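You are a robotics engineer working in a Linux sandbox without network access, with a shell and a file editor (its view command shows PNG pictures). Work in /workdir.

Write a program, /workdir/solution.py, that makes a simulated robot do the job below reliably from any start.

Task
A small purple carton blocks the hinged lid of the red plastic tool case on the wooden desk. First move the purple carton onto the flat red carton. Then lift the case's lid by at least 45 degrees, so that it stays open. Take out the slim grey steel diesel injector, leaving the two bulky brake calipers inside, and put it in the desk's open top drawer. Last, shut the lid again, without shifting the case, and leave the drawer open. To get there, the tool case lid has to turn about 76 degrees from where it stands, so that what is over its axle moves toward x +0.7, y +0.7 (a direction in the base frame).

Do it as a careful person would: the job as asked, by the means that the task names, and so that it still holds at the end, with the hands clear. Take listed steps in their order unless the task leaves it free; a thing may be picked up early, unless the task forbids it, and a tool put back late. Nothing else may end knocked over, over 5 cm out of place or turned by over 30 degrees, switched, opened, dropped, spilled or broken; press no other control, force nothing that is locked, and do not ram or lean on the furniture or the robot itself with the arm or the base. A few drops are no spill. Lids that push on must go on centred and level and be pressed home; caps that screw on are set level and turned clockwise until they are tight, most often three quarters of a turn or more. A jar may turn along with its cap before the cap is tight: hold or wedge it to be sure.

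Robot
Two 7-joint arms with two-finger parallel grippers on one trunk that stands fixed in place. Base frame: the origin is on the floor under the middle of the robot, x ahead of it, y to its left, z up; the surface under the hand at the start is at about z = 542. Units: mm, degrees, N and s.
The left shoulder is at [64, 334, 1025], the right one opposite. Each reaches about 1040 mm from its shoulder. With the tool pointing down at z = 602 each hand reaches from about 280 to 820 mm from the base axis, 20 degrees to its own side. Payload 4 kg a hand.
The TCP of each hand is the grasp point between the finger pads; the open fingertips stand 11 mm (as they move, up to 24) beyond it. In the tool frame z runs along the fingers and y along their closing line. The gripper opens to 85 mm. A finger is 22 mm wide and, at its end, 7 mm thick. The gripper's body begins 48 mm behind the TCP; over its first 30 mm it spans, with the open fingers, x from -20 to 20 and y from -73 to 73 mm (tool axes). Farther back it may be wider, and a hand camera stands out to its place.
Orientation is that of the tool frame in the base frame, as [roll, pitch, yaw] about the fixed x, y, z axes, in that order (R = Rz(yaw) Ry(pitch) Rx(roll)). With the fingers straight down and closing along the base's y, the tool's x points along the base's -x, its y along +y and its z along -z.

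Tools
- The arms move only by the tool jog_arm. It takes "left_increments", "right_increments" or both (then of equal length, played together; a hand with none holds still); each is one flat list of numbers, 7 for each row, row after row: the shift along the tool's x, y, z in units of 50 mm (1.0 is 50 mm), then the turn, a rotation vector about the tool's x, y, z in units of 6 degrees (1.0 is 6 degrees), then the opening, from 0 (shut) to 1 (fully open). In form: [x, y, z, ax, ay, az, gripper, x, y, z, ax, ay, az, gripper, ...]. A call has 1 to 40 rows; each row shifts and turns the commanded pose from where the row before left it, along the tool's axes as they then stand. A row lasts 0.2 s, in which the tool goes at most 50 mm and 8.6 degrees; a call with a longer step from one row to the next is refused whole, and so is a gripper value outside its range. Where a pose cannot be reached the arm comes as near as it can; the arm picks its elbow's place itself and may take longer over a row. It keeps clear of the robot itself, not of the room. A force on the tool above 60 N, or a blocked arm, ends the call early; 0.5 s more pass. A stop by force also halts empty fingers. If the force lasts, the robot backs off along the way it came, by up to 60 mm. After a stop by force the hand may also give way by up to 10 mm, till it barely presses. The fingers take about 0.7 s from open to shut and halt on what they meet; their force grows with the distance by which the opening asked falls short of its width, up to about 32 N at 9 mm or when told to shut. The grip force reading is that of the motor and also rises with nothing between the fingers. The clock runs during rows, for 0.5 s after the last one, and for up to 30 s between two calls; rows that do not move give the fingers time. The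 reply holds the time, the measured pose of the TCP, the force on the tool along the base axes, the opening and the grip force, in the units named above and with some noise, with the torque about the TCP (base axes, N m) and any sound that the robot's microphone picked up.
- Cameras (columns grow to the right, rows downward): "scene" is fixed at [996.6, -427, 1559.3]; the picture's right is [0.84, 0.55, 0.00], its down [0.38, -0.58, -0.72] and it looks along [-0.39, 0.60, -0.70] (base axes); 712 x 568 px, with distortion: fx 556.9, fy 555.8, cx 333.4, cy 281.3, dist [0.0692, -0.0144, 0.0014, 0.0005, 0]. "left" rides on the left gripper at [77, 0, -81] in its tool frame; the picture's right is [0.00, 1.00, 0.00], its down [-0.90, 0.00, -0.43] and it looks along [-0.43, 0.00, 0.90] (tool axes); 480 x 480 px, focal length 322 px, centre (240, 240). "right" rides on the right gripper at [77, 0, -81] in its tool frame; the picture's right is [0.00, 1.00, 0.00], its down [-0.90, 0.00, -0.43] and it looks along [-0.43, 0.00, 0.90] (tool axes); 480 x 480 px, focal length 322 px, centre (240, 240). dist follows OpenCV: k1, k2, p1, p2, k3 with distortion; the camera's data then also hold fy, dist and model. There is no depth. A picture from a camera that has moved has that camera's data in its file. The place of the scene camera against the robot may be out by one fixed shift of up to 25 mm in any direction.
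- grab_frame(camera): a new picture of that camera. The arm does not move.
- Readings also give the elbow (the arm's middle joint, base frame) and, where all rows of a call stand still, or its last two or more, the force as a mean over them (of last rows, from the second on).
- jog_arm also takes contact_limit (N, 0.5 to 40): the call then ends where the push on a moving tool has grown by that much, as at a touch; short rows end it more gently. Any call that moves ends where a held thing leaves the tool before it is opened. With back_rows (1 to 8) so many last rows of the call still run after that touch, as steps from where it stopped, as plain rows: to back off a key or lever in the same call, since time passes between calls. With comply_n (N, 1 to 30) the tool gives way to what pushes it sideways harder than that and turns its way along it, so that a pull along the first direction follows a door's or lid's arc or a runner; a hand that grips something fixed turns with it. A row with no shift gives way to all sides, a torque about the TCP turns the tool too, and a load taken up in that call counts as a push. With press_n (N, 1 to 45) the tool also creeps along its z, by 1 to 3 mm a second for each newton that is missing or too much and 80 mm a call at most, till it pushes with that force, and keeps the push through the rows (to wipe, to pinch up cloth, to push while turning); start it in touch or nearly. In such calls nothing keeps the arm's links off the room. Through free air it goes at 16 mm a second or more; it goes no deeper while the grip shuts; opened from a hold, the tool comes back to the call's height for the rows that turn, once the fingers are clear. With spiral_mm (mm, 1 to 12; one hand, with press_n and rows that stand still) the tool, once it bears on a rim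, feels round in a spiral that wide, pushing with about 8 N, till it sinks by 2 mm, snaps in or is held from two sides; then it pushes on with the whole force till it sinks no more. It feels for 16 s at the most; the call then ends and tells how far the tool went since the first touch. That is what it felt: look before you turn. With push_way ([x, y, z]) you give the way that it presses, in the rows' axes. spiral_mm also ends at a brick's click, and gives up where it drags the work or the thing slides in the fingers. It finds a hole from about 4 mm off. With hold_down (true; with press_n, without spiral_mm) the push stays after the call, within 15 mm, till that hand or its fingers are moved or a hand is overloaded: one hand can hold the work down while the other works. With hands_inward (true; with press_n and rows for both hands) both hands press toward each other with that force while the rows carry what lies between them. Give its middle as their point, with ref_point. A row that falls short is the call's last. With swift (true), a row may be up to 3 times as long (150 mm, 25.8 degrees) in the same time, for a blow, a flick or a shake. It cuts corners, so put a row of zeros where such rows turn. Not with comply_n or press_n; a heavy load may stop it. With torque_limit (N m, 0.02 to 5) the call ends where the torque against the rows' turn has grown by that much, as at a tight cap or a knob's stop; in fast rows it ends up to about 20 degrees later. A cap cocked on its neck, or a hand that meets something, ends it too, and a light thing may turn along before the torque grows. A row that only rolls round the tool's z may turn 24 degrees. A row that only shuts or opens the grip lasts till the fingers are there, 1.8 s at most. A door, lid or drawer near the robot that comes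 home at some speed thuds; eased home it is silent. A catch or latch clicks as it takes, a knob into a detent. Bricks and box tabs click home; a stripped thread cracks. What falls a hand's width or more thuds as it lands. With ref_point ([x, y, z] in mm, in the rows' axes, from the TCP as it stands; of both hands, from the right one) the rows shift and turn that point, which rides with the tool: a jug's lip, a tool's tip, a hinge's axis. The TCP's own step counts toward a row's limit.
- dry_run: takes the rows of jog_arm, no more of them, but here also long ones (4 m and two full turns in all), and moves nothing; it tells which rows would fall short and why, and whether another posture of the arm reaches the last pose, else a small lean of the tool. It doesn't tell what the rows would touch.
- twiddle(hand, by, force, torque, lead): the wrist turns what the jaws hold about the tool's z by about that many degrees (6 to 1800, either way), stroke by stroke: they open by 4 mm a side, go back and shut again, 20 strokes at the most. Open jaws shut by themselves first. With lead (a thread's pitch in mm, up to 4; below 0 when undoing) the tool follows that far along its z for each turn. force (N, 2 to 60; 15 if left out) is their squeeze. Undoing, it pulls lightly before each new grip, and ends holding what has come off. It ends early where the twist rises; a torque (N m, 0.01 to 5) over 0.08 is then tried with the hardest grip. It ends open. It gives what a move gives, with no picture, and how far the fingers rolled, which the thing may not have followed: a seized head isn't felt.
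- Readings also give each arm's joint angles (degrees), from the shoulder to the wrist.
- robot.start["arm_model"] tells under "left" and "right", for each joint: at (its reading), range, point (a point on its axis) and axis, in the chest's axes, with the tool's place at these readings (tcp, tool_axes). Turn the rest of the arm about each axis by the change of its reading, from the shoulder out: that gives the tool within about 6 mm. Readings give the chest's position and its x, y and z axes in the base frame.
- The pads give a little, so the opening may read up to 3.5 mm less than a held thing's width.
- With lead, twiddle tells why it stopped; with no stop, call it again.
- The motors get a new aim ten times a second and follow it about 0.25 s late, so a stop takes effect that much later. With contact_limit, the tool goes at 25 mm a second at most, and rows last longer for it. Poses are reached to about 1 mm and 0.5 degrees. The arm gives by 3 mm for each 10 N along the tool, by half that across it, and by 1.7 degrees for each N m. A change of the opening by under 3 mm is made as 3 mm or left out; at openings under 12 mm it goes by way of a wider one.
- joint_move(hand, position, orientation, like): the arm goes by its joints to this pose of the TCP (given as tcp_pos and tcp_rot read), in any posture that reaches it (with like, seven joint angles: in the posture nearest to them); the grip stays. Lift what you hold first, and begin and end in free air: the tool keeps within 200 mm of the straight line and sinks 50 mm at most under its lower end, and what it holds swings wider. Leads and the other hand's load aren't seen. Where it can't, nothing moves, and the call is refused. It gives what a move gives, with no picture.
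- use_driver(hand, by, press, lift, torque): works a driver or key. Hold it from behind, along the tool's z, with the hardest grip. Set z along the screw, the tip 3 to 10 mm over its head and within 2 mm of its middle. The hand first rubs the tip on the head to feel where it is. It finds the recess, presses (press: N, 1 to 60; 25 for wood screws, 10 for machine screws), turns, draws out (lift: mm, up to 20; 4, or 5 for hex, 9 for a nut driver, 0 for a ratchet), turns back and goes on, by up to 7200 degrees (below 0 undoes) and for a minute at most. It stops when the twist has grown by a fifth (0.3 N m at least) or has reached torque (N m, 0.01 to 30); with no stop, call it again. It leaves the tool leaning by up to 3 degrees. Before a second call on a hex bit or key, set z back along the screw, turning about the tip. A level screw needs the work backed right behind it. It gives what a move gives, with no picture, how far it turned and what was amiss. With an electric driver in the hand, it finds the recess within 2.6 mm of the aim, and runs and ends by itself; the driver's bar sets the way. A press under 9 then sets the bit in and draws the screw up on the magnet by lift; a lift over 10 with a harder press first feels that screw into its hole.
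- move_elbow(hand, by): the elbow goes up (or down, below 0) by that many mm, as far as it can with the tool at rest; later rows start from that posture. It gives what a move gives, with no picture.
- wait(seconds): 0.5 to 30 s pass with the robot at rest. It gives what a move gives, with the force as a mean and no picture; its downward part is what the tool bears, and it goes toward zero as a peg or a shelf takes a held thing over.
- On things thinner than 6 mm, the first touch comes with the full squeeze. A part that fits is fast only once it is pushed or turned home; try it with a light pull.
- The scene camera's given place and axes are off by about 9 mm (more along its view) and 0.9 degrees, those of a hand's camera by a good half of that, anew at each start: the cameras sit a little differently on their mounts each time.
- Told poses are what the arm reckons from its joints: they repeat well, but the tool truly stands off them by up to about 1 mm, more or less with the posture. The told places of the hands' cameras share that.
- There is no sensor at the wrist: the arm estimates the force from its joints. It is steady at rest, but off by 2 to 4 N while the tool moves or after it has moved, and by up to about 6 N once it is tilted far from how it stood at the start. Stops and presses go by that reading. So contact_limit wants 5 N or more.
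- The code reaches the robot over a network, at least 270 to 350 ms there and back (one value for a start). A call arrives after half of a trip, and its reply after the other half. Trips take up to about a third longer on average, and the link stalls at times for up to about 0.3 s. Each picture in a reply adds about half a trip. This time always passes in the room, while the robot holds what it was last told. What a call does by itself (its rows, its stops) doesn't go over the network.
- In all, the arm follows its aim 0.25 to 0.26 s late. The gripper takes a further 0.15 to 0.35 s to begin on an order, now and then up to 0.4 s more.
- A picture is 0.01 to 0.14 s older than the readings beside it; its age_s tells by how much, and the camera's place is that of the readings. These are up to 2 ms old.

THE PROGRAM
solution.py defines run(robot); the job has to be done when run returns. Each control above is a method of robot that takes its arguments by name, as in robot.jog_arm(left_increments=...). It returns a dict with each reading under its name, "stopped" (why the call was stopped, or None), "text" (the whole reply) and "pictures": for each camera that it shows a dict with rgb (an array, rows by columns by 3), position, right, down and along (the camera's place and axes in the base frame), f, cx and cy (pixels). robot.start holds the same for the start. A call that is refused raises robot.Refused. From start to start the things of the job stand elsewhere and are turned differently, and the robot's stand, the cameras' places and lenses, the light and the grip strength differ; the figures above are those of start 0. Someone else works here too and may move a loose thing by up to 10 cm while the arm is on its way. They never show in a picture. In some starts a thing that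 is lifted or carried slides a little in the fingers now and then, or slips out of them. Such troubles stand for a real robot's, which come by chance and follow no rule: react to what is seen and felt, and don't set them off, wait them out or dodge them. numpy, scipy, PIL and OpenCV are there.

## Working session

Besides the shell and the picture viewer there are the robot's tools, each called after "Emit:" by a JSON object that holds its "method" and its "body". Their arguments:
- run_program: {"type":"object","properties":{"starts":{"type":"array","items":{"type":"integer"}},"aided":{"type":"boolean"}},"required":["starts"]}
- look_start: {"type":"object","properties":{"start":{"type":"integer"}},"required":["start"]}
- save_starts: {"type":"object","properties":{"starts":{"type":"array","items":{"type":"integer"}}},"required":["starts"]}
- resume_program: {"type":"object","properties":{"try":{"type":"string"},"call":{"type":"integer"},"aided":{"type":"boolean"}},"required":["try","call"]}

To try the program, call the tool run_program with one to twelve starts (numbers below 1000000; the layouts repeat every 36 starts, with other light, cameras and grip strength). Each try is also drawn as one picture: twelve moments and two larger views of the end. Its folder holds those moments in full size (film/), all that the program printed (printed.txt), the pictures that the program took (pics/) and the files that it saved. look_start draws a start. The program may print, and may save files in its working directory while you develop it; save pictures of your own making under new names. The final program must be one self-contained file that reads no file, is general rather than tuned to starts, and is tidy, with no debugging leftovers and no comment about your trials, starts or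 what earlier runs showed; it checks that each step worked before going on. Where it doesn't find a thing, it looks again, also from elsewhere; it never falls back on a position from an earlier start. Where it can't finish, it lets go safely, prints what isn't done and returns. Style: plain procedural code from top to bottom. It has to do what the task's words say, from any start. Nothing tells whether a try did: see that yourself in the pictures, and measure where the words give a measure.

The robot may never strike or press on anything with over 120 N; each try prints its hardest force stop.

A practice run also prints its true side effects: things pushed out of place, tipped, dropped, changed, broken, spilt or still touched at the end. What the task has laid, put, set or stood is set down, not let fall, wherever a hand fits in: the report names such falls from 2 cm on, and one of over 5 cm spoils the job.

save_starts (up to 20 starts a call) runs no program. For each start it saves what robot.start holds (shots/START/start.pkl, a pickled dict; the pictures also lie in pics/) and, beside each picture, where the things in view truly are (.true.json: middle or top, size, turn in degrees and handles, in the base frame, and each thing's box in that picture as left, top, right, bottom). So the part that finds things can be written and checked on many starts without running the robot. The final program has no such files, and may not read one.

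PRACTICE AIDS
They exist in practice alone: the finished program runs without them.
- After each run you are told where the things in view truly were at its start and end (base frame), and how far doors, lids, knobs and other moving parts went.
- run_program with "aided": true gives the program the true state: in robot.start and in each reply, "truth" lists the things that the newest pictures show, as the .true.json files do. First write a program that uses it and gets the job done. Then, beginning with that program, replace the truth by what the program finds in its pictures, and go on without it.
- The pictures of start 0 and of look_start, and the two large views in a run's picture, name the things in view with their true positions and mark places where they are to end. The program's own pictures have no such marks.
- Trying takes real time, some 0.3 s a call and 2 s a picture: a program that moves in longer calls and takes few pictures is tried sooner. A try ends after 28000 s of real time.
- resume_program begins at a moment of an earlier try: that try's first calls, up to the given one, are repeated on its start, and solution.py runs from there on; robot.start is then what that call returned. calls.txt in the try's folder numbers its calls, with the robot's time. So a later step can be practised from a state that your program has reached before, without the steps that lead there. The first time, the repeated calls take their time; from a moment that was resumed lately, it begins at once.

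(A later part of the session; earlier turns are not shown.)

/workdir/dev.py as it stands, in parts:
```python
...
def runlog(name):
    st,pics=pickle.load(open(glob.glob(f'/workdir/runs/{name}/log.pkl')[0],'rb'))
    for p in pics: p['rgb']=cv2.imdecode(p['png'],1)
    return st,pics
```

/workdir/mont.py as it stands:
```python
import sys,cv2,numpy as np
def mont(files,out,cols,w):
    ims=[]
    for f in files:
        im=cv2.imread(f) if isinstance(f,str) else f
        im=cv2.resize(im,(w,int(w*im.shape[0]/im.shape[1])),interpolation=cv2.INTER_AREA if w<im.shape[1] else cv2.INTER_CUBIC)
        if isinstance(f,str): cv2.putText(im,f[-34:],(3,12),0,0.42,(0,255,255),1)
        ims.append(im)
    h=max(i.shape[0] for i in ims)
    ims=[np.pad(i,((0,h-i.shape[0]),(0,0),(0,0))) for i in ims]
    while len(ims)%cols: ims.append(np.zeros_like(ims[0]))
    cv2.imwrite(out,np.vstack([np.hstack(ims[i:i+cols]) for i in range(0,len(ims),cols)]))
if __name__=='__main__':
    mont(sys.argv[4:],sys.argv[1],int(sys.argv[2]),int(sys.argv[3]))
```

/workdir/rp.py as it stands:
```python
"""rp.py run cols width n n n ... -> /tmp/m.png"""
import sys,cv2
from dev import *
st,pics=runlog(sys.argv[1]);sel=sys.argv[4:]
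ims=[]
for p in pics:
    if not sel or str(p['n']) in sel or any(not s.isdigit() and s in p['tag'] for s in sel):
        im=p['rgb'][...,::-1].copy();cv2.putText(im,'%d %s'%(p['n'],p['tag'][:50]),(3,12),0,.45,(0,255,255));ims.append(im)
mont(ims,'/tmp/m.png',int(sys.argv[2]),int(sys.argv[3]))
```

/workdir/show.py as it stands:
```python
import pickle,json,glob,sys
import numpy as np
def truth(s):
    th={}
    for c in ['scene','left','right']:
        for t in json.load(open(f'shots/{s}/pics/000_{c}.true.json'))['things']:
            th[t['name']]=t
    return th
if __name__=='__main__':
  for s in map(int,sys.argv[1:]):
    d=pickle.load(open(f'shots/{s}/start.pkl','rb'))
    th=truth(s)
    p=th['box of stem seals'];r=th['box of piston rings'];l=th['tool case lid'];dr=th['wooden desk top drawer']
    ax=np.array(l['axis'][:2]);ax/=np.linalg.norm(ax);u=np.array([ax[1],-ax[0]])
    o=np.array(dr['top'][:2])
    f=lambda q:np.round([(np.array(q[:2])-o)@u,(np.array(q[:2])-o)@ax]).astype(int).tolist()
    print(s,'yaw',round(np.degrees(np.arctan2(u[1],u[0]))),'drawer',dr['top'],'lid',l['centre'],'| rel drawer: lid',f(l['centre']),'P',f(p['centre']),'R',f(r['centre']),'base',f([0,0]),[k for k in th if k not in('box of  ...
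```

Emit:
{"method": "run_program", "body": {"starts": [37,56,60,64,70,57,58,59,40,46,47,51], "aided": true}}

```text
start 37: the program ran to its end; ended at 485 s after 197 calls; force stops 0; side effects: none; picture: runs/012_start37/film.png
truly, at the start (base frame, mm): box of stem seals middle [869.0, -50.0, 864.0], turned -101.0 degrees; box of piston rings middle [564.0, 254.0, 757.0], turned -62.0 degrees; tool case lid middle [855.0, 77.0, 830.0], turned to -0.0 degrees (shut 0.0, open 105.0); wooden desk top drawer top [602.0, 45.0, 542.0], turned -45.0 degrees; can of copper grease middle [311.0, 549.0, 1249.0], turned -44.0 degrees; brake caliper middle [427.0, 454.0, 957.0], turned -45.0 degrees
truly, at the end (base frame, mm): box of stem seals middle [571.0, 255.0, 800.0], turned -121.0 degrees; box of piston rings middle [564.0, 254.0, 757.0], turned -62.0 degrees; tool case lid middle [855.0, 77.0, 830.0], turned to -0.0 degrees (shut 0.0, open 105.0); wooden desk top drawer top [602.0, 45.0, 542.0], turned -45.0 degrees; can of copper grease middle [311.0, 549.0, 1249.0], turned -44.0 degrees; can of copper grease middle [247.0, 612.0, 1249.0], turned -43.0 degrees; can of copper grease middle [182.0, 674.0, 1249.0], turned -45.0 degrees; brake caliper middle [427.0, 454.0, 957.0], turned -45.0 degrees
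truly, parts that move: tool case lid turns from 0 (shut) to 105 (open) degrees: -0 at the start, -0 to 76.9 on the way, -0 at the end; second spray bottle trigger turns from 0 (shut) to 20 (open) degrees: -0 at the start, -0 to -0 on the way, -0 at the end; wooden desk top drawer slides from 0 (shut) to 332 (open) mm: 260 at the start, 260 to 260 on the way, 260 at the end

start 56: the program ran to its end; ended at 287 s after 109 calls; force stops 0; side effects: none; picture: runs/012_start56/film.png
truly, at the start (base frame, mm): box of stem seals middle [775.0, -765.0, 864.0], turned -129.0 degrees; box of piston rings middle [597.0, -429.0, 757.0], turned -108.0 degrees; tool case lid middle [709.0, -708.0, 830.0], turned to -0.0 degrees (shut 0.0, open 105.0); wooden desk top drawer top [507.0, -444.0, 542.0], turned -90.0 degrees; can of copper grease middle [658.0, 118.0, 1249.0], turned -89.0 degrees; brake caliper middle [672.0, -31.0, 957.0], turned -90.0 degrees; can of copper grease middle [657.0, 208.0, 1249.0], turned -88.0 degrees; brake caliper middle [672.0, 120.0, 957.0], turned -89.0 degrees
truly, at the end (base frame, mm): box of stem seals middle [610.0, -429.0, 800.0], turned -147.0 degrees; box of piston rings middle [597.0, -429.0, 757.0], turned -108.0 degrees; tool case lid middle [709.0, -708.0, 830.0], turned to -0.0 degrees (shut 0.0, open 105.0); diesel injector middle [445.0, -400.0, 582.0], turned -30.0 degrees; wooden desk top drawer top [508.0, -444.0, 542.0], turned -90.0 degrees
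truly, parts that move: tool case lid turns from 0 (shut) to 105 (open) degrees: -0 at the start, -0 to 77.2 on the way, -0 at the end; second spray bottle trigger turns from 0 (shut) to 20 (open) degrees: -0 at the start, -0 to -0 on the way, -0 at the end; wooden desk top drawer slides from 0 (shut) to 332 (open) mm: 260 at the start, 260 to 260 on the way, 260 at the end

start 60: the program ran to its end; ended at 309 s after 117 calls; force stops 0; side effects: none; picture: runs/012_start60/film.png
truly, at the start (base frame, mm): box of stem seals middle [845.0, 163.0, 864.0], turned -75.0 degrees; box of piston rings middle [504.0, 173.0, 757.0], turned 45.0 degrees; tool case lid middle [881.0, 103.0, 830.0], turned to -0.0 degrees (shut 0.0, open 105.0); wooden desk top drawer top [531.0, 45.0, 542.0], turned -45.0 degrees; can of copper grease middle [240.0, 549.0, 1249.0], turned -44.0 degrees; brake caliper middle [356.0, 454.0, 957.0], turned -45.0 degrees
truly, at the end (base frame, mm): box of stem seals middle [504.0, 173.0, 800.0], turned -75.0 degrees; box of piston rings middle [504.0, 173.0, 757.0], turned 45.0 degrees; tool case lid middle [881.0, 103.0, 830.0], turned to -0.0 degrees (shut 0.0, open 105.0); diesel injector middle [455.0, 60.0, 582.0], turned 15.0 degrees; wooden desk top drawer top [531.0, 45.0, 542.0], turned -45.0 degrees; can of copper grease middle [240.0, 549.0, 1249.0], turned -44.0 degrees
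truly, parts that move: tool case lid turns from 0 (shut) to 105 (open) degrees: -0 at the start, -0 to 77.2 on the way, -0 at the end; second spray bottle trigger turns from 0 (shut) to 20 (open) degrees: -0 at the start, -0 to -0 on the way, -0 at the end; wooden desk top drawer slides from 0 (shut) to 332 (open) mm: 260 at the start, 260 to 260 on the way, 260 at the end

start 64: the program ran to its end; ended at 302 s after 116 calls; force stops 0; side effects: none; picture: runs/012_start64/film.png
truly, at the start (base frame, mm): box of stem seals middle [948.0, 337.0, 864.0], turned -169.0 degrees; box of piston rings middle [642.0, 329.0, 757.0], turned 151.0 degrees; tool case lid middle [985.0, 207.0, 830.0], turned to -0.0 degrees (shut 0.0, open 105.0); wooden desk top drawer top [602.0, 115.0, 542.0], turned -45.0 degrees; can of copper grease middle [311.0, 620.0, 1249.0], turned -44.0 degrees; brake caliper middle [427.0, 524.0, 957.0], turned -45.0 degrees; brake caliper middle [320.0, 631.0, 957.0], turned -44.0 degrees
truly, at the end (base frame, mm): box of stem seals middle [645.0, 330.0, 800.0], turned -168.0 degrees; box of piston rings middle [642.0, 329.0, 757.0], turned 151.0 degrees; tool case lid middle [985.0, 207.0, 830.0], turned to -0.0 degrees (shut 0.0, open 105.0); diesel injector middle [527.0, 131.0, 582.0], turned 45.0 degrees; wooden desk top drawer top [602.0, 115.0, 542.0], turned -45.0 degrees; can of copper grease middle [311.0, 620.0, 1249.0], turned -44.0 degrees
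truly, parts that move: tool case lid turns from 0 (shut) to 105 (open) degrees: -0 at the start, -0 to 77.6 on the way, -0 at the end; wooden desk top drawer slides from 0 (shut) to 332 (open) mm: 260 at the start, 260 to 260 on the way, 260 at the end; second spray bottle trigger turns from 0 (shut) to 20 (open) degrees: -0 at the start, -0 to -0 on the way, -0 at the end

start 70: the program ran to its end; ended at 340 s after 126 calls; force stops 0; side effects: none; picture: runs/012_start70/film.png
truly, at the start (base frame, mm): box of stem seals middle [795.0, 35.0, 864.0], turned 102.0 degrees; box of piston rings middle [509.0, 211.0, 757.0], turned 62.0 degrees; tool case lid middle [783.0, 77.0, 830.0], turned to -0.0 degrees (shut 0.0, open 105.0); wooden desk top drawer top [531.0, 45.0, 542.0], turned -45.0 degrees; can of copper grease middle [240.0, 549.0, 1249.0], turned -44.0 degrees; brake caliper middle [356.0, 454.0, 957.0], turned -45.0 degrees
truly, at the end (base frame, mm): box of stem seals middle [510.0, 211.0, 800.0], turned 169.0 degrees; box of piston rings middle [509.0, 211.0, 757.0], turned 62.0 degrees; tool case lid middle [783.0, 77.0, 830.0], turned to -0.0 degrees (shut 0.0, open 105.0); diesel injector middle [455.0, 31.0, 582.0], turned 15.0 degrees; wooden desk top drawer top [531.0, 45.0, 542.0], turned -45.0 degrees; can of copper grease middle [240.0, 549.0, 1249.0], turned -44.0 degrees; can of copper grease middle [176.0, 612.0, 1249.0], turned -43.0 degrees
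truly, parts that move: tool case lid turns from 0 (shut) to 105 (open) degrees: -0 at the start, -0 to 77.4 on the way, -0 at the end; second spray bottle trigger turns from 0 (shut) to 20 (open) degrees: -0 at the start, -0 to -0 on the way, -0 at the end; wooden desk top drawer slides from 0 (shut) to 332 (open) mm: 260 at the start, 260 to 260 on the way, 260 at the end

start 57: the program ran to its end; ended at 303 s after 115 calls; force stops 0; side effects: none; picture: runs/012_start57/film.png
truly, at the start (base frame, mm): box of stem seals middle [849.0, 81.0, 864.0], turned -92.0 degrees; box of piston rings middle [511.0, 262.0, 757.0], turned -124.0 degrees; tool case lid middle [890.0, 112.0, 830.0], turned to -0.0 degrees (shut 0.0, open 105.0); wooden desk top drawer top [531.0, 45.0, 542.0], turned -45.0 degrees; can of copper grease middle [240.0, 549.0, 1249.0], turned -44.0 degrees; brake caliper middle [356.0, 454.0, 957.0], turned -45.0 degrees
truly, at the end (base frame, mm): box of stem seals middle [521.0, 267.0, 800.0], turned -112.0 degrees; box of piston rings middle [511.0, 262.0, 757.0], turned -124.0 degrees; tool case lid middle [890.0, 112.0, 830.0], turned to -0.0 degrees (shut 0.0, open 105.0); diesel injector middle [455.0, 62.0, 582.0], turned 15.0 degrees; wooden desk top drawer top [531.0, 45.0, 542.0], turned -45.0 degrees; can of copper grease middle [240.0, 549.0, 1249.0], turned -44.0 degrees; can of copper grease middle [176.0, 612.0, 1249.0], turned -43.0 degrees
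truly, parts that move: tool case lid turns from 0 (shut) to 105 (open) degrees: -0 at the start, -0 to 77.1 on the way, -0 at the end; second spray bottle trigger turns from 0 (shut) to 20 (open) degrees: -0 at the start, -0 to -0 on the way, -0 at the end; wooden desk top drawer slides from 0 (shut) to 332 (open) mm: 260 at the start, 260 to 260 on the way, 260 at the end

start 58: the program ran to its end; ended at 294 s after 111 calls; force stops 0; side effects: none; picture: runs/012_start58/film.png
truly, at the start (base frame, mm): box of stem seals middle [953.0, 121.0, 864.0], turned 47.0 degrees; box of piston rings middle [699.0, 150.0, 757.0], turned -148.0 degrees; tool case lid middle [939.0, 63.0, 830.0], turned to -0.0 degrees (shut 0.0, open 105.0); wooden desk top drawer top [673.0, 45.0, 542.0], turned -45.0 degrees; brake caliper middle [497.0, 454.0, 957.0], turned -45.0 degrees; can of copper grease middle [382.0, 549.0, 1249.0], turned -44.0 degrees
truly, at the end (base frame, mm): box of stem seals middle [701.0, 151.0, 800.0], turned 47.0 degrees; box of piston rings middle [699.0, 150.0, 757.0], turned -147.0 degrees; tool case lid middle [939.0, 63.0, 830.0], turned to -0.0 degrees (shut 0.0, open 105.0); diesel injector middle [614.0, 74.0, 582.0], turned 45.0 degrees; wooden desk top drawer top [673.0, 45.0, 542.0], turned -45.0 degrees; can of copper grease middle [382.0, 549.0, 1249.0], turned -44.0 degrees; can of copper grease middle [318.0, 612.0, 1249.0], turned -43.0 degrees; can of copper grease middle [252.0, 674.0, 1249.0], turned -45.0 degrees
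truly, parts that move: tool case lid turns from 0 (shut) to 105 (open) degrees: -0 at the start, -0 to 77.9 on the way, -0 at the end; wooden desk top drawer slides from 0 (shut) to 332 (open) mm: 260 at the start, 260 to 260 on the way, 260 at the end; second spray bottle trigger turns from 0 (shut) to 20 (open) degrees: -0 at the start, -0 to -0 on the way, -0 at the end

start 59: the program ran to its end; ended at 319 s after 120 calls; force stops 0; side effects: none; picture: runs/012_start59/film.png
truly, at the start (base frame, mm): box of stem seals middle [972.0, 162.0, 864.0], turned -28.0 degrees; box of piston rings middle [608.0, 287.0, 757.0], turned -138.0 degrees; tool case lid middle [913.0, 135.0, 830.0], turned to -0.0 degrees (shut 0.0, open 105.0); wooden desk top drawer top [531.0, 45.0, 542.0], turned -45.0 degrees; can of copper grease middle [240.0, 549.0, 1249.0], turned -44.0 degrees; brake caliper middle [356.0, 454.0, 957.0], turned -45.0 degrees
truly, at the end (base frame, mm): box of stem seals middle [610.0, 290.0, 800.0], turned 12.0 degrees; box of piston rings middle [608.0, 287.0, 757.0], turned -138.0 degrees; tool case lid middle [913.0, 135.0, 830.0], turned to -0.0 degrees (shut 0.0, open 105.0); diesel injector middle [469.0, 74.0, 582.0], turned 45.0 degrees; wooden desk top drawer top [531.0, 45.0, 542.0], turned -45.0 degrees; can of copper grease middle [240.0, 549.0, 1249.0], turned -44.0 degrees; can of copper grease middle [176.0, 612.0, 1249.0], turned -43.0 degrees
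truly, parts that move: tool case lid turns from 0 (shut) to 105 (open) degrees: -0 at the start, -0 to 77.3 on the way, -0 at the end; second spray bottle trigger turns from 0 (shut) to 20 (open) degrees: -0 at the start, -0 to -0 on the way, -0 at the end; wooden desk top drawer slides from 0 (shut) to 332 (open) mm: 260 at the start, 260 to 260 on the way, 260 at the end; wooden desk bottom drawer slides from 0 (shut) to 332 (open) mm: 0 at the start, 0 to 0 on the way, 0 at the end; spray bottle trigger turns from 0 (shut) to 20 (open) degrees: -0 at the start, -0 to -0 on the way, -0 at the end

start 40: the program ran to its end; ended at 298 s after 108 calls; force stops 0; side effects: none; picture: runs/012_start40/film.png
truly, at the start (base frame, mm): box of stem seals middle [751.0, -465.0, 864.0], turned 91.0 degrees; box of piston rings middle [626.0, -273.0, 757.0], turned 64.0 degrees; tool case lid middle [777.0, -550.0, 830.0], turned to -0.0 degrees (shut 0.0, open 105.0); wooden desk top drawer top [458.0, -344.0, 542.0], turned -90.0 degrees; brake caliper middle [622.0, 69.0, 957.0], turned -90.0 degrees; can of copper grease middle [608.0, 218.0, 1249.0], turned -89.0 degrees; brake caliper middle [622.0, 220.0, 957.0], turned -89.0 degrees
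truly, at the end (base frame, mm): box of stem seals middle [629.0, -273.0, 800.0], turned 131.0 degrees; box of piston rings middle [626.0, -273.0, 757.0], turned 64.0 degrees; tool case lid middle [777.0, -550.0, 830.0], turned to -0.0 degrees (shut 0.0, open 105.0); diesel injector middle [397.0, -260.0, 582.0], turned -30.0 degrees; wooden desk top drawer top [458.0, -344.0, 542.0], turned -90.0 degrees; can of copper grease middle [608.0, 218.0, 1249.0], turned -89.0 degrees; can of copper grease middle [607.0, 308.0, 1249.0], turned -88.0 degrees
truly, parts that move: tool case lid turns from 0 (shut) to 105 (open) degrees: -0 at the start, -0 to 77.2 on the way, -0 at the end; second spray bottle trigger turns from 0 (shut) to 20 (open) degrees: -0 at the start, -0 to -0 on the way, -0 at the end; wooden desk top drawer slides from 0 (shut) to 332 (open) mm: 260 at the start, 260 to 260 on the way, 260 at the end; wooden desk bottom drawer slides from 0 (shut) to 332 (open) mm: 0 at the start, 0 to 0 on the way, 0 at the end

start 46: the program ran to its end; ended at 318 s after 122 calls; force stops 0; side effects: none; picture: runs/012_start46/film.png
truly, at the start (base frame, mm): box of stem seals middle [577.0, -532.0, 864.0], turned -86.0 degrees; box of piston rings middle [502.0, -282.0, 757.0], turned -105.0 degrees; tool case lid middle [648.0, -550.0, 830.0], turned to -0.0 degrees (shut 0.0, open 105.0); wooden desk top drawer top [408.0, -344.0, 542.0], turned -90.0 degrees; can of copper grease middle [558.0, 218.0, 1249.0], turned -89.0 degrees; brake caliper middle [572.0, 69.0, 957.0], turned -90.0 degrees; brake caliper middle [572.0, 220.0, 957.0], turned -89.0 degrees
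truly, at the end (base frame, mm): box of stem seals middle [504.0, -282.0, 800.0], turned -86.0 degrees; box of piston rings middle [502.0, -282.0, 757.0], turned -105.0 degrees; tool case lid middle [648.0, -550.0, 830.0], turned to -0.0 degrees (shut 0.0, open 105.0); diesel injector middle [387.0, -325.0, 555.0], turned -119.0 degrees; wooden desk top drawer top [408.0, -344.0, 542.0], turned -90.0 degrees
truly, parts that move: tool case lid turns from 0 (shut) to 105 (open) degrees: -0 at the start, -0 to 77.5 on the way, -0 at the end; second spray bottle trigger turns from 0 (shut) to 20 (open) degrees: -0 at the start, -0 to -0 on the way, -0 at the end; spray bottle trigger turns from 0 (shut) to 20 (open) degrees: -0 at the start, -0 to -0 on the way, -0 at the end; wooden desk top drawer slides from 0 (shut) to 332 (open) mm: 260 at the start, 260 to 260 on the way, 260 at the end

start 47: the program ran to its end; ended at 308 s after 117 calls; force stops 0; side effects: none; picture: runs/012_start47/film.png
truly, at the start (base frame, mm): box of stem seals middle [774.0, 113.0, 864.0], turned 91.0 degrees; box of piston rings middle [603.0, 275.0, 757.0], turned -144.0 degrees; tool case lid middle [894.0, 116.0, 830.0], turned to -0.0 degrees (shut 0.0, open 105.0); wooden desk top drawer top [531.0, 45.0, 542.0], turned -45.0 degrees; can of copper grease middle [240.0, 549.0, 1249.0], turned -44.0 degrees; brake caliper middle [356.0, 454.0, 957.0], turned -45.0 degrees; brake caliper middle [249.0, 560.0, 957.0], turned -44.0 degrees
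truly, at the end (base frame, mm): box of stem seals middle [608.0, 276.0, 800.0], turned 81.0 degrees; box of piston rings middle [603.0, 275.0, 757.0], turned -144.0 degrees; tool case lid middle [894.0, 116.0, 830.0], turned to -0.0 degrees (shut 0.0, open 105.0); diesel injector middle [418.0, 78.0, 555.0], turned 116.0 degrees; wooden desk top drawer top [531.0, 45.0, 542.0], turned -45.0 degrees; can of copper grease middle [240.0, 549.0, 1249.0], turned -44.0 degrees; can of copper grease middle [176.0, 612.0, 1249.0], turned -43.0 degrees
truly, parts that move: tool case lid turns from 0 (shut) to 105 (open) degrees: -0 at the start, -0 to 76.9 on the way, -0 at the end; wooden desk top drawer slides from 0 (shut) to 332 (open) mm: 260 at the start, 260 to 260 on the way, 260 at the end; wooden desk bottom drawer slides from 0 (shut) to 332 (open) mm: 0 at the start, 0 to 0 on the way, 0 at the end

start 51: the program ran to its end; ended at 308 s after 117 calls; force stops 0; side effects: none; picture: runs/012_start51/film.png
truly, at the start (base frame, mm): box of stem seals middle [893.0, 43.0, 864.0], turned 65.0 degrees; box of piston rings middle [593.0, 248.0, 757.0], turned 132.0 degrees; tool case lid middle [910.0, 132.0, 830.0], turned to -0.0 degrees (shut 0.0, open 105.0); wooden desk top drawer top [531.0, 45.0, 542.0], turned -45.0 degrees; can of copper grease middle [240.0, 549.0, 1249.0], turned -44.0 degrees; brake caliper middle [356.0, 454.0, 957.0], turned -45.0 degrees; can of copper grease middle [176.0, 612.0, 1249.0], turned -43.0 degrees; brake caliper middle [249.0, 560.0, 957.0], turned -44.0 degrees
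truly, at the end (base frame, mm): box of stem seals middle [597.0, 247.0, 800.0], turned 55.0 degrees; box of piston rings middle [593.0, 248.0, 757.0], turned 132.0 degrees; tool case lid middle [910.0, 132.0, 830.0], turned to -0.0 degrees (shut 0.0, open 105.0); diesel injector middle [470.0, 75.0, 582.0], turned 45.0 degrees; wooden desk top drawer top [531.0, 45.0, 542.0], turned -45.0 degrees; can of copper grease middle [240.0, 549.0, 1249.0], turned -44.0 degrees; can of copper grease middle [176.0, 612.0, 1249.0], turned -43.0 degrees
truly, parts that move: tool case lid turns from 0 (shut) to 105 (open) degrees: -0 at the start, -0 to 76.7 on the way, -0 at the end; wooden desk top drawer slides from 0 (shut) to 332 (open) mm: 260 at the start, 260 to 260 on the way, 260 at the end; wooden desk bottom drawer slides from 0 (shut) to 332 (open) mm: 0 at the start, 0 to 0 on the way, 0 at the end
```

```bash
cd /workdir; python3 summ.py 012_ | cut -c1-200
```

```text
== 012_start37 ['cpu 5'] picks 2
   59 t138 jog r move_injector:805>pick:529 [784  48 841] F [-1.4  0.  -1.7] o 0.0 26.0 err 31.0 dq 3.3 STOP stopped in row 6 (right hand): the held thing left the tool; the commanded pose is now the 
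   LYING {'name': 'diesel injector', 'centre': [742.0, 85.0, 758.0], 'size': [29.0, 25.0, 80.0], 'yaw': 89.0, 'tilt': 90, 'foot_top_z': [739.0, 776.0]}
   LYING {'name': 'diesel injector', 'centre': [742.0, 85.0, 758.0], 'size': [29.0, 25.0, 80.0], 'yaw': 89.0, 'tilt': 90, 'foot_top_z': [739.0, 776.0]}
   78 t182 jog l move_injector:805>pick:525 [744  89 791] F [1.8 0.4 2.5] o 41.9 0.1 err 17.9 dq 1.5 STOP stopped in row 13 (left hand): the force on the tool changed by as much as was asked; the comm
   LYING {'name': 'diesel injector', 'centre': [743.0, 84.0, 758.0], 'size': [29.0, 25.0, 80.0], 'yaw': 89.0, 'tilt': 90, 'foot_top_z': [739.0, 776.0]}
   LYING {'name': 'diesel injector', 'centre': [743.0, 84.0, 758.0], 'size': [29.0, 25.0, 80.0], 'yaw': 89.0, 'tilt': 90, 'foot_top_z': [739.0, 776.0]}
   93 t219 jog l move_injector:805>pick:525 [744  88 790] F [ 1.5 -0.6  1.7] o 41.9 0.4 err 17.6 dq 2.5 STOP stopped in row 13 (left hand): the force on the tool changed by as much as was asked; the c
   LYING {'name': 'diesel injector', 'centre': [743.0, 84.0, 758.0], 'size': [29.0, 25.0, 80.0], 'yaw': 88.0, 'tilt': 90, 'foot_top_z': [739.0, 776.0]}
   LYING {'name': 'diesel injector', 'centre': [743.0, 84.0, 758.0], 'size': [29.0, 25.0, 80.0], 'yaw': 88.0, 'tilt': 90, 'foot_top_z': [739.0, 776.0]}
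   LYING {'name': 'diesel injector', 'centre': [744.0, 84.0, 758.0], 'size': [29.0, 25.0, 80.0], 'yaw': 102.0, 'tilt': 90, 'foot_top_z': [739.0, 776.0]}
   LYING {'name': 'diesel injector', 'centre': [744.0, 84.0, 758.0], 'size': [29.0, 25.0, 80.0], 'yaw': 102.0, 'tilt': 90, 'foot_top_z': [739.0, 776.0]}
   LYING {'name': 'diesel injector', 'centre': [744.0, 84.0, 758.0], 'size': [29.0, 25.0, 80.0], 'yaw': 102.0, 'tilt': 90, 'foot_top_z': [739.0, 776.0]}
   117 t271 jog l move_injector:805>pick:525 [745  88 790] F [ 1.1 -0.5  3.3] o 41.9 0.2 err 17.7 dq 2.2 STOP stopped in row 14 (left hand): the force on the tool changed by as much as was asked; the 
   LYING {'name': 'diesel injector', 'centre': [744.0, 83.0, 758.0], 'size': [29.0, 25.0, 80.0], 'yaw': 101.0, 'tilt': 90, 'foot_top_z': [739.0, 776.0]}
   LYING {'name': 'diesel injector', 'centre': [744.0, 83.0, 758.0], 'size': [29.0, 25.0, 80.0], 'yaw': 101.0, 'tilt': 90, 'foot_top_z': [739.0, 776.0]}
   130 t303 jog l move_injector:805>pick:525 [745  86 791] F [1.7 0.8 3.1] o 41.9 0.6 err 17.8 dq 1.7 STOP stopped in row 14 (left hand): the force on the tool changed by as much as was asked; the com
   LYING {'name': 'diesel injector', 'centre': [744.0, 83.0, 758.0], 'size': [29.0, 25.0, 80.0], 'yaw': 101.0, 'tilt': 90, 'foot_top_z': [739.0, 776.0]}
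   LYING {'name': 'diesel injector', 'centre': [744.0, 83.0, 758.0], 'size': [29.0, 25.0, 80.0], 'yaw': 101.0, 'tilt': 90, 'foot_top_z': [739.0, 776.0]}
   143 t336 jog l move_injector:805>pick:525 [745  87 791] F [ 1.6 -2.1  1.3] o 41.9 0.2 err 17.8 dq 1.4 STOP stopped in row 14 (left hand): the force on the tool changed by as much as was asked; the 
   LYING {'name': 'diesel injector', 'centre': [745.0, 83.0, 758.0], 'size': [29.0, 25.0, 80.0], 'yaw': 101.0, 'tilt': 90, 'foot_top_z': [739.0, 776.0]}
   LYING {'name': 'diesel injector', 'centre': [745.0, 83.0, 758.0], 'size': [29.0, 25.0, 80.0], 'yaw': 101.0, 'tilt': 90, 'foot_top_z': [739.0, 776.0]}
   156 t368 jog l move_injector:805>pick:525 [746  87 791] F [-0.4 -0.8  2.9] o 41.9 0.1 err 17.8 dq 1.4 STOP stopped in row 14 (left hand): the force on the tool changed by as much as was asked; the 
   LYING {'name': 'diesel injector', 'centre': [745.0, 83.0, 758.0], 'size': [29.0, 25.0, 80.0], 'yaw': 101.0, 'tilt': 90, 'foot_top_z': [739.0, 776.0]}
   NOT DONE the injector does not stay in the fingers
   moved 31 move_carton>locate>look_at box of stem seals [  2.   1. -18.] z 800.0
   first diesel injector [-195.   30.  -14.] yaw 0
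   first rusty caliper [-85. -72. -17.] yaw 0
   moved 64 move_injector>find_injector>lo diesel injector [-43.  36. -27.] z 758.0
== 012_start40 ['cpu 3'] picks 2
   moved 30 move_carton>locate>look_at box of stem seals [  1.   0. -26.] z 800.0
   first diesel injector [-195.   30.  -14.] yaw 0
   first rusty caliper [-85. -73. -17.] yaw 0
   moved 74 move_injector>look_in_drawer>l diesel injector [-311.  260. -203.] z 582.0
== 012_start46 ['cpu 3'] picks 3
   11 t44 joi r move_carton:617>locate:469 [ 419 -282  946] F [ 1.3 -1.  -2.5] o 85.2 0.1 dq 19.9
   64 t166 jog r move_injector:807>carry:540 [ 528 -465  872] F [ 1.1 -1.3 -0.6] o 0.0 19.8 err 247.9 dq 89.0 STOP stopped in row 4 (right hand): the held thing left the tool; the commanded pose is no
   LYING {'name': 'diesel injector', 'centre': [604.0, -486.0, 767.0], 'size': [29.0, 25.0, 80.0], 'yaw': -40.0, 'tilt': 72, 'foot_top_z': [738.0, 797.0]}
   LYING {'name': 'diesel injector', 'centre': [604.0, -486.0, 767.0], 'size': [29.0, 25.0, 80.0], 'yaw': -40.0, 'tilt': 72, 'foot_top_z': [738.0, 797.0]}
   LYING {'name': 'diesel injector', 'centre': [604.0, -486.0, 767.0], 'size': [29.0, 25.0, 80.0], 'yaw': -40.0, 'tilt': 72, 'foot_top_z': [738.0, 797.0]}
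   78 t196 jog r move_injector:807>carry:540 [ 365 -273  608] F [ 0.6  0.4 -2.5] o 0.0 21.3 err 3.4 dq 2.4 STOP stopped in row 11 (right hand): the held thing left the tool; the commanded pose is now 
   LYING {'name': 'diesel injector', 'centre': [387.0, -325.0, 555.0], 'size': [29.0, 25.0, 80.0], 'yaw': -119.0, 'tilt': 90, 'foot_top_z': [542.0, 567.0]}
   106 t273 joi r shut_lid:732>lower_lid:703>measure_lid:478 [ 416 -343 1116] F [ 3.8 -2.4 -3.6] o 84.8 0.1 dq 14.1
   117 t304 joi r measure_lid:478 [ 416 -342 1116] F [ 4.6 -1.2 -2. ] o 0.0 21.8 dq 12.8
   moved 29 move_carton>locate>look_at box of stem seals [  1.   0. -27.] z 800.0
   first diesel injector [-195.   30.  -14.] yaw 0
   first rusty caliper [-85. -73. -17.] yaw 0
   moved 68 move_injector>find_injector>lo diesel injector [ 25.  34. -18.] z 767.0
   moved 89 move_injector>find_injector>lo diesel injector [-217.  161. -212.] z 555.0
== 012_start47 ['cpu 3'] picks 2
   78 t193 jog r move_injector:809 [437  56 891] F [0.4 2.5 0.2] o 45.1 0.0 err 1.2 dq 12.6
   LYING {'name': 'diesel injector', 'centre': [418.0, 78.0, 555.0], 'size': [29.0, 25.0, 80.0], 'yaw': 116.0, 'tilt': 90, 'foot_top_z': [542.0, 567.0]}
   108 t280 jog l shut_lid:733>press_lid:720 [828  52 864] F [-7.5  1.1 18.9] o 0.0 12.9 err 16.3 dq 1.1  heard: click
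   109 t285 jog l shut_lid:733>press_lid:720 [828  52 865] F [-1.1 -0.1  0.8] o 0.0 18.1 err 25.5 dq 2.4 STOP stopped in row 17 (left hand): the arm was blocked; the commanded pose is now the measured
   moved 31 move_carton>locate>look_at box of stem seals [  1.  -1. -28.] z 800.0
   first diesel injector [-195.   30.  -14.] yaw 0
   first rusty caliper [-86. -73. -17.] yaw 0
   moved 82 move_injector>look_in_drawer>l diesel injector [-407.  -11. -230.] z 555.0
== 012_start51 ['cpu 3'] picks 2
   107 t279 jog l shut_lid:733>press_lid:720 [843  68 863] F [-4.4 -1.1  7.3] o 0.0 18.9 err 8.7 dq 1.1  heard: click
   108 t282 jog l shut_lid:733>press_lid:720 [844  67 863] F [-10.6   0.8  20.8] o 0.0 19.0 err 14.5 dq 1.2
   109 t286 jog l shut_lid:733>press_lid:720 [845  67 863] F [-1.9 -0.1  2.7] o 0.0 19.8 err 23.7 dq 1.8 STOP stopped in row 16 (left hand): the arm was blocked; the commanded pose is now the measured
   moved 31 move_carton>locate>look_at box of stem seals [  0.   0. -25.] z 800.0
   first diesel injector [-195.   30.  -14.] yaw 0
   first rusty caliper [-85. -72. -17.] yaw 0
   moved 82 move_injector>look_in_drawer>l diesel injector [-370.  -29. -203.] z 582.0
== 012_start56 ['cpu 3'] picks 2
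   moved 16 move_carton>pick box of stem seals [-15.  62.   0.] z 864.0
   moved 41 move_carton>locate>look_at box of stem seals [  0.   0. -28.] z 800.0
   first diesel injector [-195.   30.  -14.] yaw 0
   first rusty caliper [-85. -72. -17.] yaw 0
   moved 80 move_injector>look_in_drawer>l diesel injector [-195.  278. -203.] z 582.0
== 012_start57 ['cpu 3'] picks 2
   78 t196 jog r move_injector:809 [436  56 891] F [-0.5 -2.7  0. ] o 45.2 0.1 err 1.6 dq 23.9
   79 t200 joi r move_injector:810>look_in_drawer:784 [437 -33 837] F [ 0.2 -1.1  0.7] o 45.2 0.0 dq 25.3
   moved 31 move_carton>locate>look_at box of stem seals [  0.   0. -22.] z 800.0
   first diesel injector [-194.   30.  -14.] yaw 0
   first rusty caliper [-84. -73. -17.] yaw 0
   moved 82 move_injector>look_in_drawer>l diesel injector [-365.  -23. -203.] z 582.0
== 012_start58 ['cpu 3'] picks 2
   moved 30 move_carton>locate>look_at box of stem seals [  0.   1. -29.] z 800.0
   first diesel injector [-195.   30.  -14.] yaw 0
   first rusty caliper [-86. -73. -17.] yaw 0
   moved 79 move_injector>look_in_drawer>l diesel injector [-255.   38. -203.] z 582.0
== 012_start59 ['cpu 3'] picks 2
   moved 44 move_carton>locate>look_at box of stem seals [  1.  -1. -27.] z 800.0
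   first diesel injector [-195.   30.  -14.] yaw 0
   first rusty caliper [-85. -72. -17.] yaw 0
   moved 87 move_injector>look_in_drawer>l diesel injector [-374.  -33. -203.] z 582.0
== 012_start60 ['cpu 3'] picks 2
   80 t203 jog r move_injector:809 [437  56 891] F [-1.8  0.1  0.3] o 45.3 0.1 err 1.0 dq 12.9
   81 t206 joi r move_injector:810>look_in_drawer:784 [439 -39 835] F [-0.9 -0.3  0.5] o 45.3 0.0 dq 21.0
   moved 33 move_carton>locate>look_at box of stem seals [ -1.  -1. -25.] z 800.0
   first diesel injector [-195.   30.  -14.] yaw 0
   first rusty caliper [-86. -73. -17.] yaw 0
   moved 84 move_injector>look_in_drawer>l diesel injector [-357.  -16. -203.] z 582.0
== 012_start64 ['cpu 3'] picks 2
   107 t275 jog l shut_lid:733>press_lid:720 [914 141 865] F [-6.4  2.5 15.7] o 0.0 10.9 err 17.3 dq 1.2  heard: click
   108 t280 jog l shut_lid:733>press_lid:720 [917 141 865] F [-1.2  1.3  0.9] o 0.0 14.0 err 26.5 dq 1.7 STOP stopped in row 18 (left hand): the arm was blocked; the commanded pose is now the measured
   moved 26 move_carton>pick box of stem seals [-23. -92.   0.] z 864.0
   first diesel injector [-195.   30.  -14.] yaw 0
   first rusty caliper [-85. -72. -17.] yaw 0
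   moved 84 move_injector>look_in_drawer>l diesel injector [-388.  -48. -203.] z 582.0
== 012_start70 ['cpu 3'] picks 2
   moved 27 move_carton>pick box of stem seals [-47.  33.   0.] z 864.0
   moved 53 move_carton>locate>look_at box of stem seals [  0.   0. -28.] z 800.0
   first diesel injector [-196.   30.  -14.] yaw 0
   first rusty caliper [-86. -73. -17.] yaw 0
   moved 92 move_injector>look_in_drawer>l diesel injector [-258.  -19. -203.] z 582.0
```

```bash
cd /workdir && for s in 37 46 47; do echo == $s; grep -E "move_injector" runs/012_start$s/printed.txt | grep -v -E " joi | pic " | head -24 | sed -E 's/>(begin|look_at|feel):[0-9]+//g; s/move_injector:[0-9]+//' | cut -c1-170; done; grep press_lid runs/012_start{47,51,64}/printed.txt | grep feel | cut -c1-190
python3 - <<'E'
from dev import *
from scipy.spatial.transform import Rotation as R
for d in sorted(glob.glob('runs/01[02]_*')):
  st,pics=runlog(d[5:]);out=[]
  for p in pics:
    if 'place_carton' in p['tag'] or ('carton' in p['tag'] and 'pick' in p['tag'] and 'calib' not in p['tag']):
        t=next((t for t in p['truth'] if t['name']=='box of stem seals'),None)
        if t: out.append((round(t['centre'][2]-p['now'][p['hand']+'_tcp_pos'][2]),t.get('tilt')))
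  print(d,out[-3:])
E
python3 rp.py 012_start37 4 440 55 57 64 77
```

```text
== 37
53 t128 jog r >pick:520>set_grip:346 [759  23 908] F [-1.1  0.2 -1.4] o 55.0 0.0 err 0.1 dq 0.1 
54 t130 jog r >pick:521 [772  36 849] F [-1.4  1.1 -1.4] o 55.0 0.1 err 1.1 dq 0.6 
56 t134 jog r >pick:525 [783  48 787] F [-2.1 -0.3 -1.6] o 55.0 0.0 err 1.0 dq 0.4 
58 t137 jog r >pick:527>set_grip:346 [783  47 787] F [-2.1 -0.5 -1.6] o 25.0 32.5 err 0.4 dq 0.1 
59 t138 jog r >pick:529 [784  48 841] F [-1.4  0.  -1.7] o 0.0 26.0 err 31.0 dq 3.3 STOP stopped in row 6 (right hand): the held thing left the tool; the commanded pose i
60 t140 jog r >pick:531>set_down:513>set_grip:346 [784  48 841] F [-1.  -0.1 -1.7] o 55.7 0.1 err 0.1 dq 0.1 
61 t142 jog r >pick:532 [759  23 909] F [-1.8 -0.1 -1.5] o 55.7 0.1 err 0.4 dq 0.4 
63 t146 jog r >find_injector:790>set_grip:346 [779   2 968] F [-0.9  0.3  0. ] o 85.1 0.1 err 0.4 dq 0.1 
70 t166 jog l >pick:519>calibrate:453 [ 622   15 1183] F [ 1.6 -1.  -0.8] o 85.1 0.1 err 0.2 dq 1.4 
72 t170 jog l >pick:519>calibrate:453 [ 622   15 1182] F [ 1.7 -0.9 -0.2] o 85.1 0.0 err 1.3 dq 1.2 
75 t177 jog l >pick:520>set_grip:346 [742  99 902] F [ 1.  -0.2 -0.3] o 41.9 0.1 err 0.2 dq 0.1 
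76 t178 jog l >pick:521 [742  93 837] F [ 1.5 -0.7  0.8] o 41.9 0.0 err 0.4 dq 1.1 
78 t182 jog l >pick:525 [744  89 791] F [1.8 0.4 2.5] o 41.9 0.1 err 17.9 dq 1.5 STOP stopped in row 13 (left hand): the force on the tool changed by as much as was asked
79 t185 jog l >pick:532 [742 100 902] F [ 1.6 -1.2  1. ] o 41.9 0.0 err 1.1 dq 2.2 
91 t215 jog l >pick:521 [744  92 838] F [-0.4 -1.9  0.5] o 41.9 0.1 err 0.8 dq 0.8 
93 t219 jog l >pick:525 [744  88 790] F [ 1.5 -0.6  1.7] o 41.9 0.4 err 17.6 dq 2.5 STOP stopped in row 13 (left hand): the force on the tool changed by as much as was as
94 t222 jog l >pick:532 [744  98 901] F [-0.5 -0.3  1.2] o 41.9 0.0 err 1.2 dq 6.4 
102 t241 jog r >pick:520>set_grip:346 [728  61 900] F [-2.2  0.2 -1.8] o 63.4 0.0 err 1.4 dq 0.2 
103 t243 jog r >pick:521 [735  70 836] F [-1.3  0.  -0.2] o 63.4 0.1 err 1.1 dq 0.4 
105 t247 jog r >pick:525 [740  81 773] F [-0.4 -0.3  0.6] o 63.4 0.2 err 1.0 dq 0.5 
107 t250 jog r >pick:532 [728  59 899] F [-0.3  1.3 -0.1] o 63.4 0.0 err 1.7 dq 0.6 
109 t253 jog r >find_injector:790>set_grip:346 [779   1 967] F [-1.7 -1.  -1.7] o 85.1 0.1 err 0.1 dq 0.1 
115 t267 jog l >pick:521 [741  92 836] F [ 2.1 -1.5  0.6] o 41.9 0.0 err 1.6 dq 0.2 
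117 t271 jog l >pick:525 [745  88 790] F [ 1.1 -0.5  3.3] o 41.9 0.2 err 17.7 dq 2.2 STOP stopped in row 14 (left hand): the force on the tool changed by as much as was a
== 46
57 t154 jog r >pick:520>set_grip:346 [ 554 -520  913] F [ 2.7 -0.8 -0.9] o 55.2 0.0 err 0.1 dq 0.1 
58 t156 jog r >pick:521 [ 566 -520  851] F [ 2.3  1.7 -0.6] o 55.2 0.1 err 0.7 dq 0.2 
60 t160 jog r >pick:525 [ 578 -520  787] F [ 0.4  1.  -0.1] o 55.2 0.1 err 1.0 dq 0.5 
62 t162 jog r >pick:527>set_grip:346 [ 578 -520  787] F [ 0.8  0.9 -0.4] o 24.8 26.7 err 0.4 dq 0.1 
63 t165 jog r >pick:529 [ 578 -520  872] F [ 0.8  0.3 -5. ] o 24.8 26.5 err 0.3 dq 0.6 
64 t166 jog r >carry:540 [ 528 -465  872] F [ 1.1 -1.3 -0.6] o 0.0 19.8 err 247.9 dq 89.0 STOP stopped in row 4 (right hand): the held thing left the tool; the commanded 
65 t167 jog r  [ 528 -465  892] F [ 2.5  0.7 -1.7] o 0.0 19.5 err 0.6 dq 0.1 
67 t172 jog r >find_injector:790>set_grip:346 [ 541 -550  968] F [ 1.8 -1.6 -0.5] o 85.2 0.0 err 0.1 dq 0.1 
70 t179 jog r >pick:520>set_grip:346 [ 578 -474  909] F [ 2.8 -0.1 -0.6] o 52.8 0.0 err 0.2 dq 0.1 
71 t181 jog r >pick:521 [ 590 -479  845] F [ 1.  -0.2  0.2] o 52.8 0.2 err 0.7 dq 0.6 
73 t185 jog r >pick:525 [ 600 -484  782] F [1.2 0.  0.5] o 52.8 0.0 err 0.4 dq 0.3 
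75 t187 jog r >pick:527>set_grip:346 [ 600 -484  783] F [ 1.4 -1.2  3.8] o 28.8 27.4 err 1.0 dq 0.7 
76 t189 jog r >pick:529 [ 601 -484  857] F [ 1.7  0.8 -3.1] o 28.8 26.8 err 0.8 dq 0.7 
77 t193 jog r >carry:540 [ 365 -275  856] F [ 2.5  0.4 -2. ] o 28.8 26.8 err 1.2 dq 1.6 
78 t196 jog r >carry:540 [ 365 -273  608] F [ 0.6  0.4 -2.5] o 0.0 21.3 err 3.4 dq 2.4 STOP stopped in row 11 (right hand): the held thing left the tool; the commanded po
79 t199 jog r  [ 365 -273  877] F [ 1.1  0.5 -1.2] o 0.0 21.6 err 0.4 dq 0.4 
82 t211 jog r >find_injector:790>set_grip:346 [ 541 -550  968] F [ 2.9 -0.3 -0.8] o 84.8 0.1 err 0.2 dq 0.0 
== 47
66 t166 jog r >pick:520>set_grip:346 [792  55 901] F [-0.9  1.8 -0.4] o 55.1 0.0 err 0.3 dq 0.0 
67 t168 jog r >pick:521 [808  72 844] F [-0.4  1.2  1.5] o 55.1 0.0 err 0.8 dq 0.7 
69 t172 jog r >pick:525 [824  87 787] F [-0.1  0.7  1.2] o 55.1 0.1 err 0.7 dq 0.6 
71 t174 jog r >pick:527>set_grip:346 [824  87 788] F [-0.5  1.5  0.7] o 24.8 22.6 err 0.7 dq 0.1 
72 t177 jog r >pick:529 [823  88 871] F [-1.   1.8 -0.8] o 15.7 22.1 err 0.9 dq 2.7 
73 t180 jog r >carry:540 [454  62 871] F [ 0.2  2.1 -1. ] o 15.7 23.1 err 1.4 dq 2.9 
74 t183 jog r >carry:540 [454  62 619] F [-0.4  2.3 -2. ] o 15.7 22.7 err 1.6 dq 1.5 
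75 t186 jog r >set_down:511 [454  62 614] F [-1.3  1.2  0.9] o 15.7 22.7 err 49.9 dq 7.0 STOP stopped in row 7 (right hand): the force on the tool changed by as much as w
76 t187 jog r >set_down:511 [454  62 614] F [-0.7  1.6  1.3] o 15.7 22.7 err 54.9 dq 7.7 STOP stopped in row 4 (right hand): the force on the tool changed by as much as w
77 t189 jog r >set_down:513>set_grip:346 [454  62 614] F [-0.6  2.   1.3] o 45.1 0.1 err 0.1 dq 0.1 
78 t193 jog r  [437  56 891] F [0.4 2.5 0.2] o 45.1 0.0 err 1.2 dq 12.6 
81 t202 jog r >look_in_drawer:784>set_grip:346 [400 -58 849] F [ 0.4  1.6 -0.8] o 85.3 0.1 err 0.2 dq 0.1 
runs/012_start47/printed.txt:107 t276 jog l shut_lid:733>press_lid:720>feel:340 [829  53 873] F [-0.8 -1.8  3.6] o 0.0 17.9 err 19.0 dq 2.2 STOP stopped in row 21 (left hand): the force on t
runs/012_start47/printed.txt:108 t280 jog l shut_lid:733>press_lid:720>feel:340 [828  52 864] F [-7.5  1.1 18.9] o 0.0 12.9 err 16.3 dq 1.1  heard: click
runs/012_start47/printed.txt:109 t285 jog l shut_lid:733>press_lid:720>feel:340 [828  52 865] F [-1.1 -0.1  0.8] o 0.0 18.1 err 25.5 dq 2.4 STOP stopped in row 17 (left hand): the arm was bl
runs/012_start51/printed.txt:107 t279 jog l shut_lid:733>press_lid:720>feel:340 [843  68 863] F [-4.4 -1.1  7.3] o 0.0 18.9 err 8.7 dq 1.1  heard: click
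runs/012_start51/printed.txt:108 t282 jog l shut_lid:733>press_lid:720>feel:340 [844  67 863] F [-10.6   0.8  20.8] o 0.0 19.0 err 14.5 dq 1.2 
runs/012_start51/printed.txt:109 t286 jog l shut_lid:733>press_lid:720>feel:340 [845  67 863] F [-1.9 -0.1  2.7] o 0.0 19.8 err 23.7 dq 1.8 STOP stopped in row 16 (left hand): the arm was bl
runs/012_start64/printed.txt:106 t271 jog l shut_lid:733>press_lid:720>feel:340 [915 143 873] F [-2.2  1.8  2.4] o 0.0 13.7 err 19.3 dq 1.5 STOP stopped in row 22 (left hand): the force on t
runs/012_start64/printed.txt:107 t275 jog l shut_lid:733>press_lid:720>feel:340 [914 141 865] F [-6.4  2.5 15.7] o 0.0 10.9 err 17.3 dq 1.2  heard: click
runs/012_start64/printed.txt:108 t280 jog l shut_lid:733>press_lid:720>feel:340 [917 141 865] F [-1.2  1.3  0.9] o 0.0 14.0 err 26.5 dq 1.7 STOP stopped in row 18 (left hand): the arm was bl
runs/010_start0 [(-12, 0), (-12, 0), (-11, 0)]
runs/010_start5 [(-12, 0), (-12, 0), (-12, 0)]
runs/012_start37 [(-10, 0), (-21, 7), (-21, 7)]
runs/012_start40 [(-11, 0), (-12, 0), (-12, 0)]
runs/012_start46 [(-10, 0), (-11, 0), (-11, 0)]
runs/012_start47 [(-10, 0), (-11, 0), (-10, 1)]
runs/012_start51 [(-12, 0), (-13, 0), (-12, 0)]
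runs/012_start56 [(-10, 0), (-10, 1), (-10, 0)]
runs/012_start57 [(-12, 0), (-17, 4), (-16, 4)]
runs/012_start58 [(-11, 0), (-10, 1), (-10, 0)]
runs/012_start59 [(-10, 0), (-10, 0), (-10, 0)]
runs/012_start60 [(-10, 0), (-13, 3), (-14, 3)]
runs/012_start64 [(-12, 0), (-41, 2), (-40, 0)]
runs/012_start70 [(-10, 0), (-11, 1), (-11, 1)]
```

View /tmp/m.png

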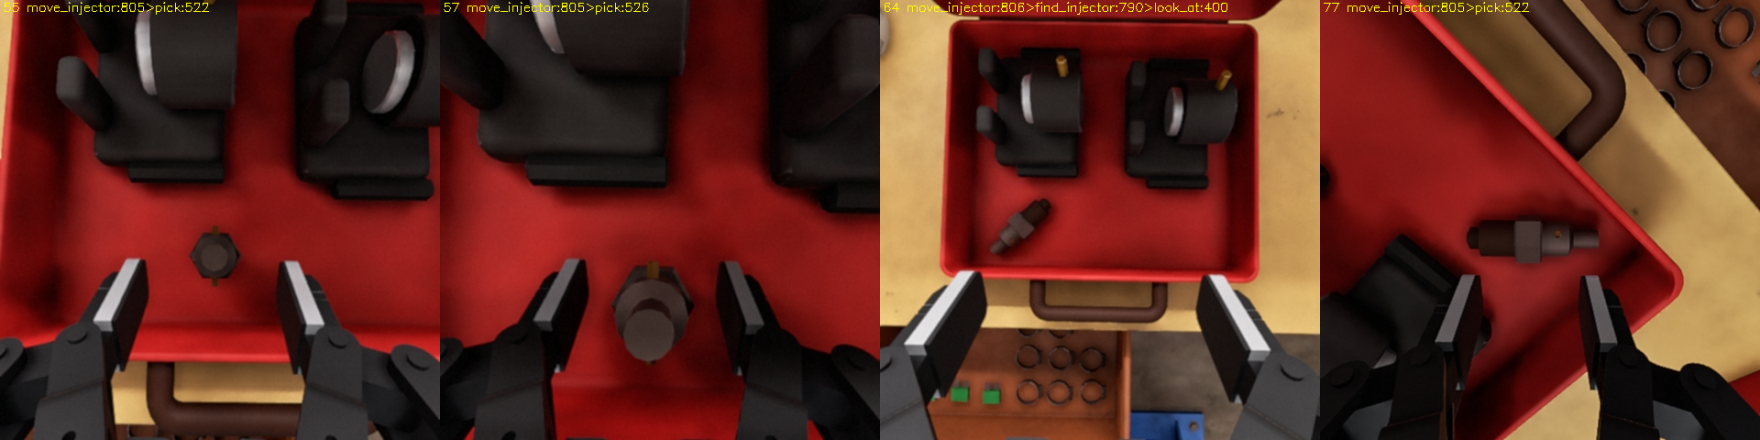

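```bash
cd /workdir && python3 - <<'E'
from dev import *
ims=[]
for d in sorted(glob.glob('runs/012_*')):
  st,pics=runlog(d[5:])
  a=[p for p in pics if 'calibrate' in p['tag']][1]
  b=[p for p in pics if 'find_injector' in p['tag']][0]
  c=[p for p in pics if 'look_in_drawer' in p['tag']][-1]
  ims+= [p['rgb'][...,::-1].copy() for p in (a,b,c)]
mont(ims,'/tmp/m.png',6,320)
E
```

```text
(no output)
```

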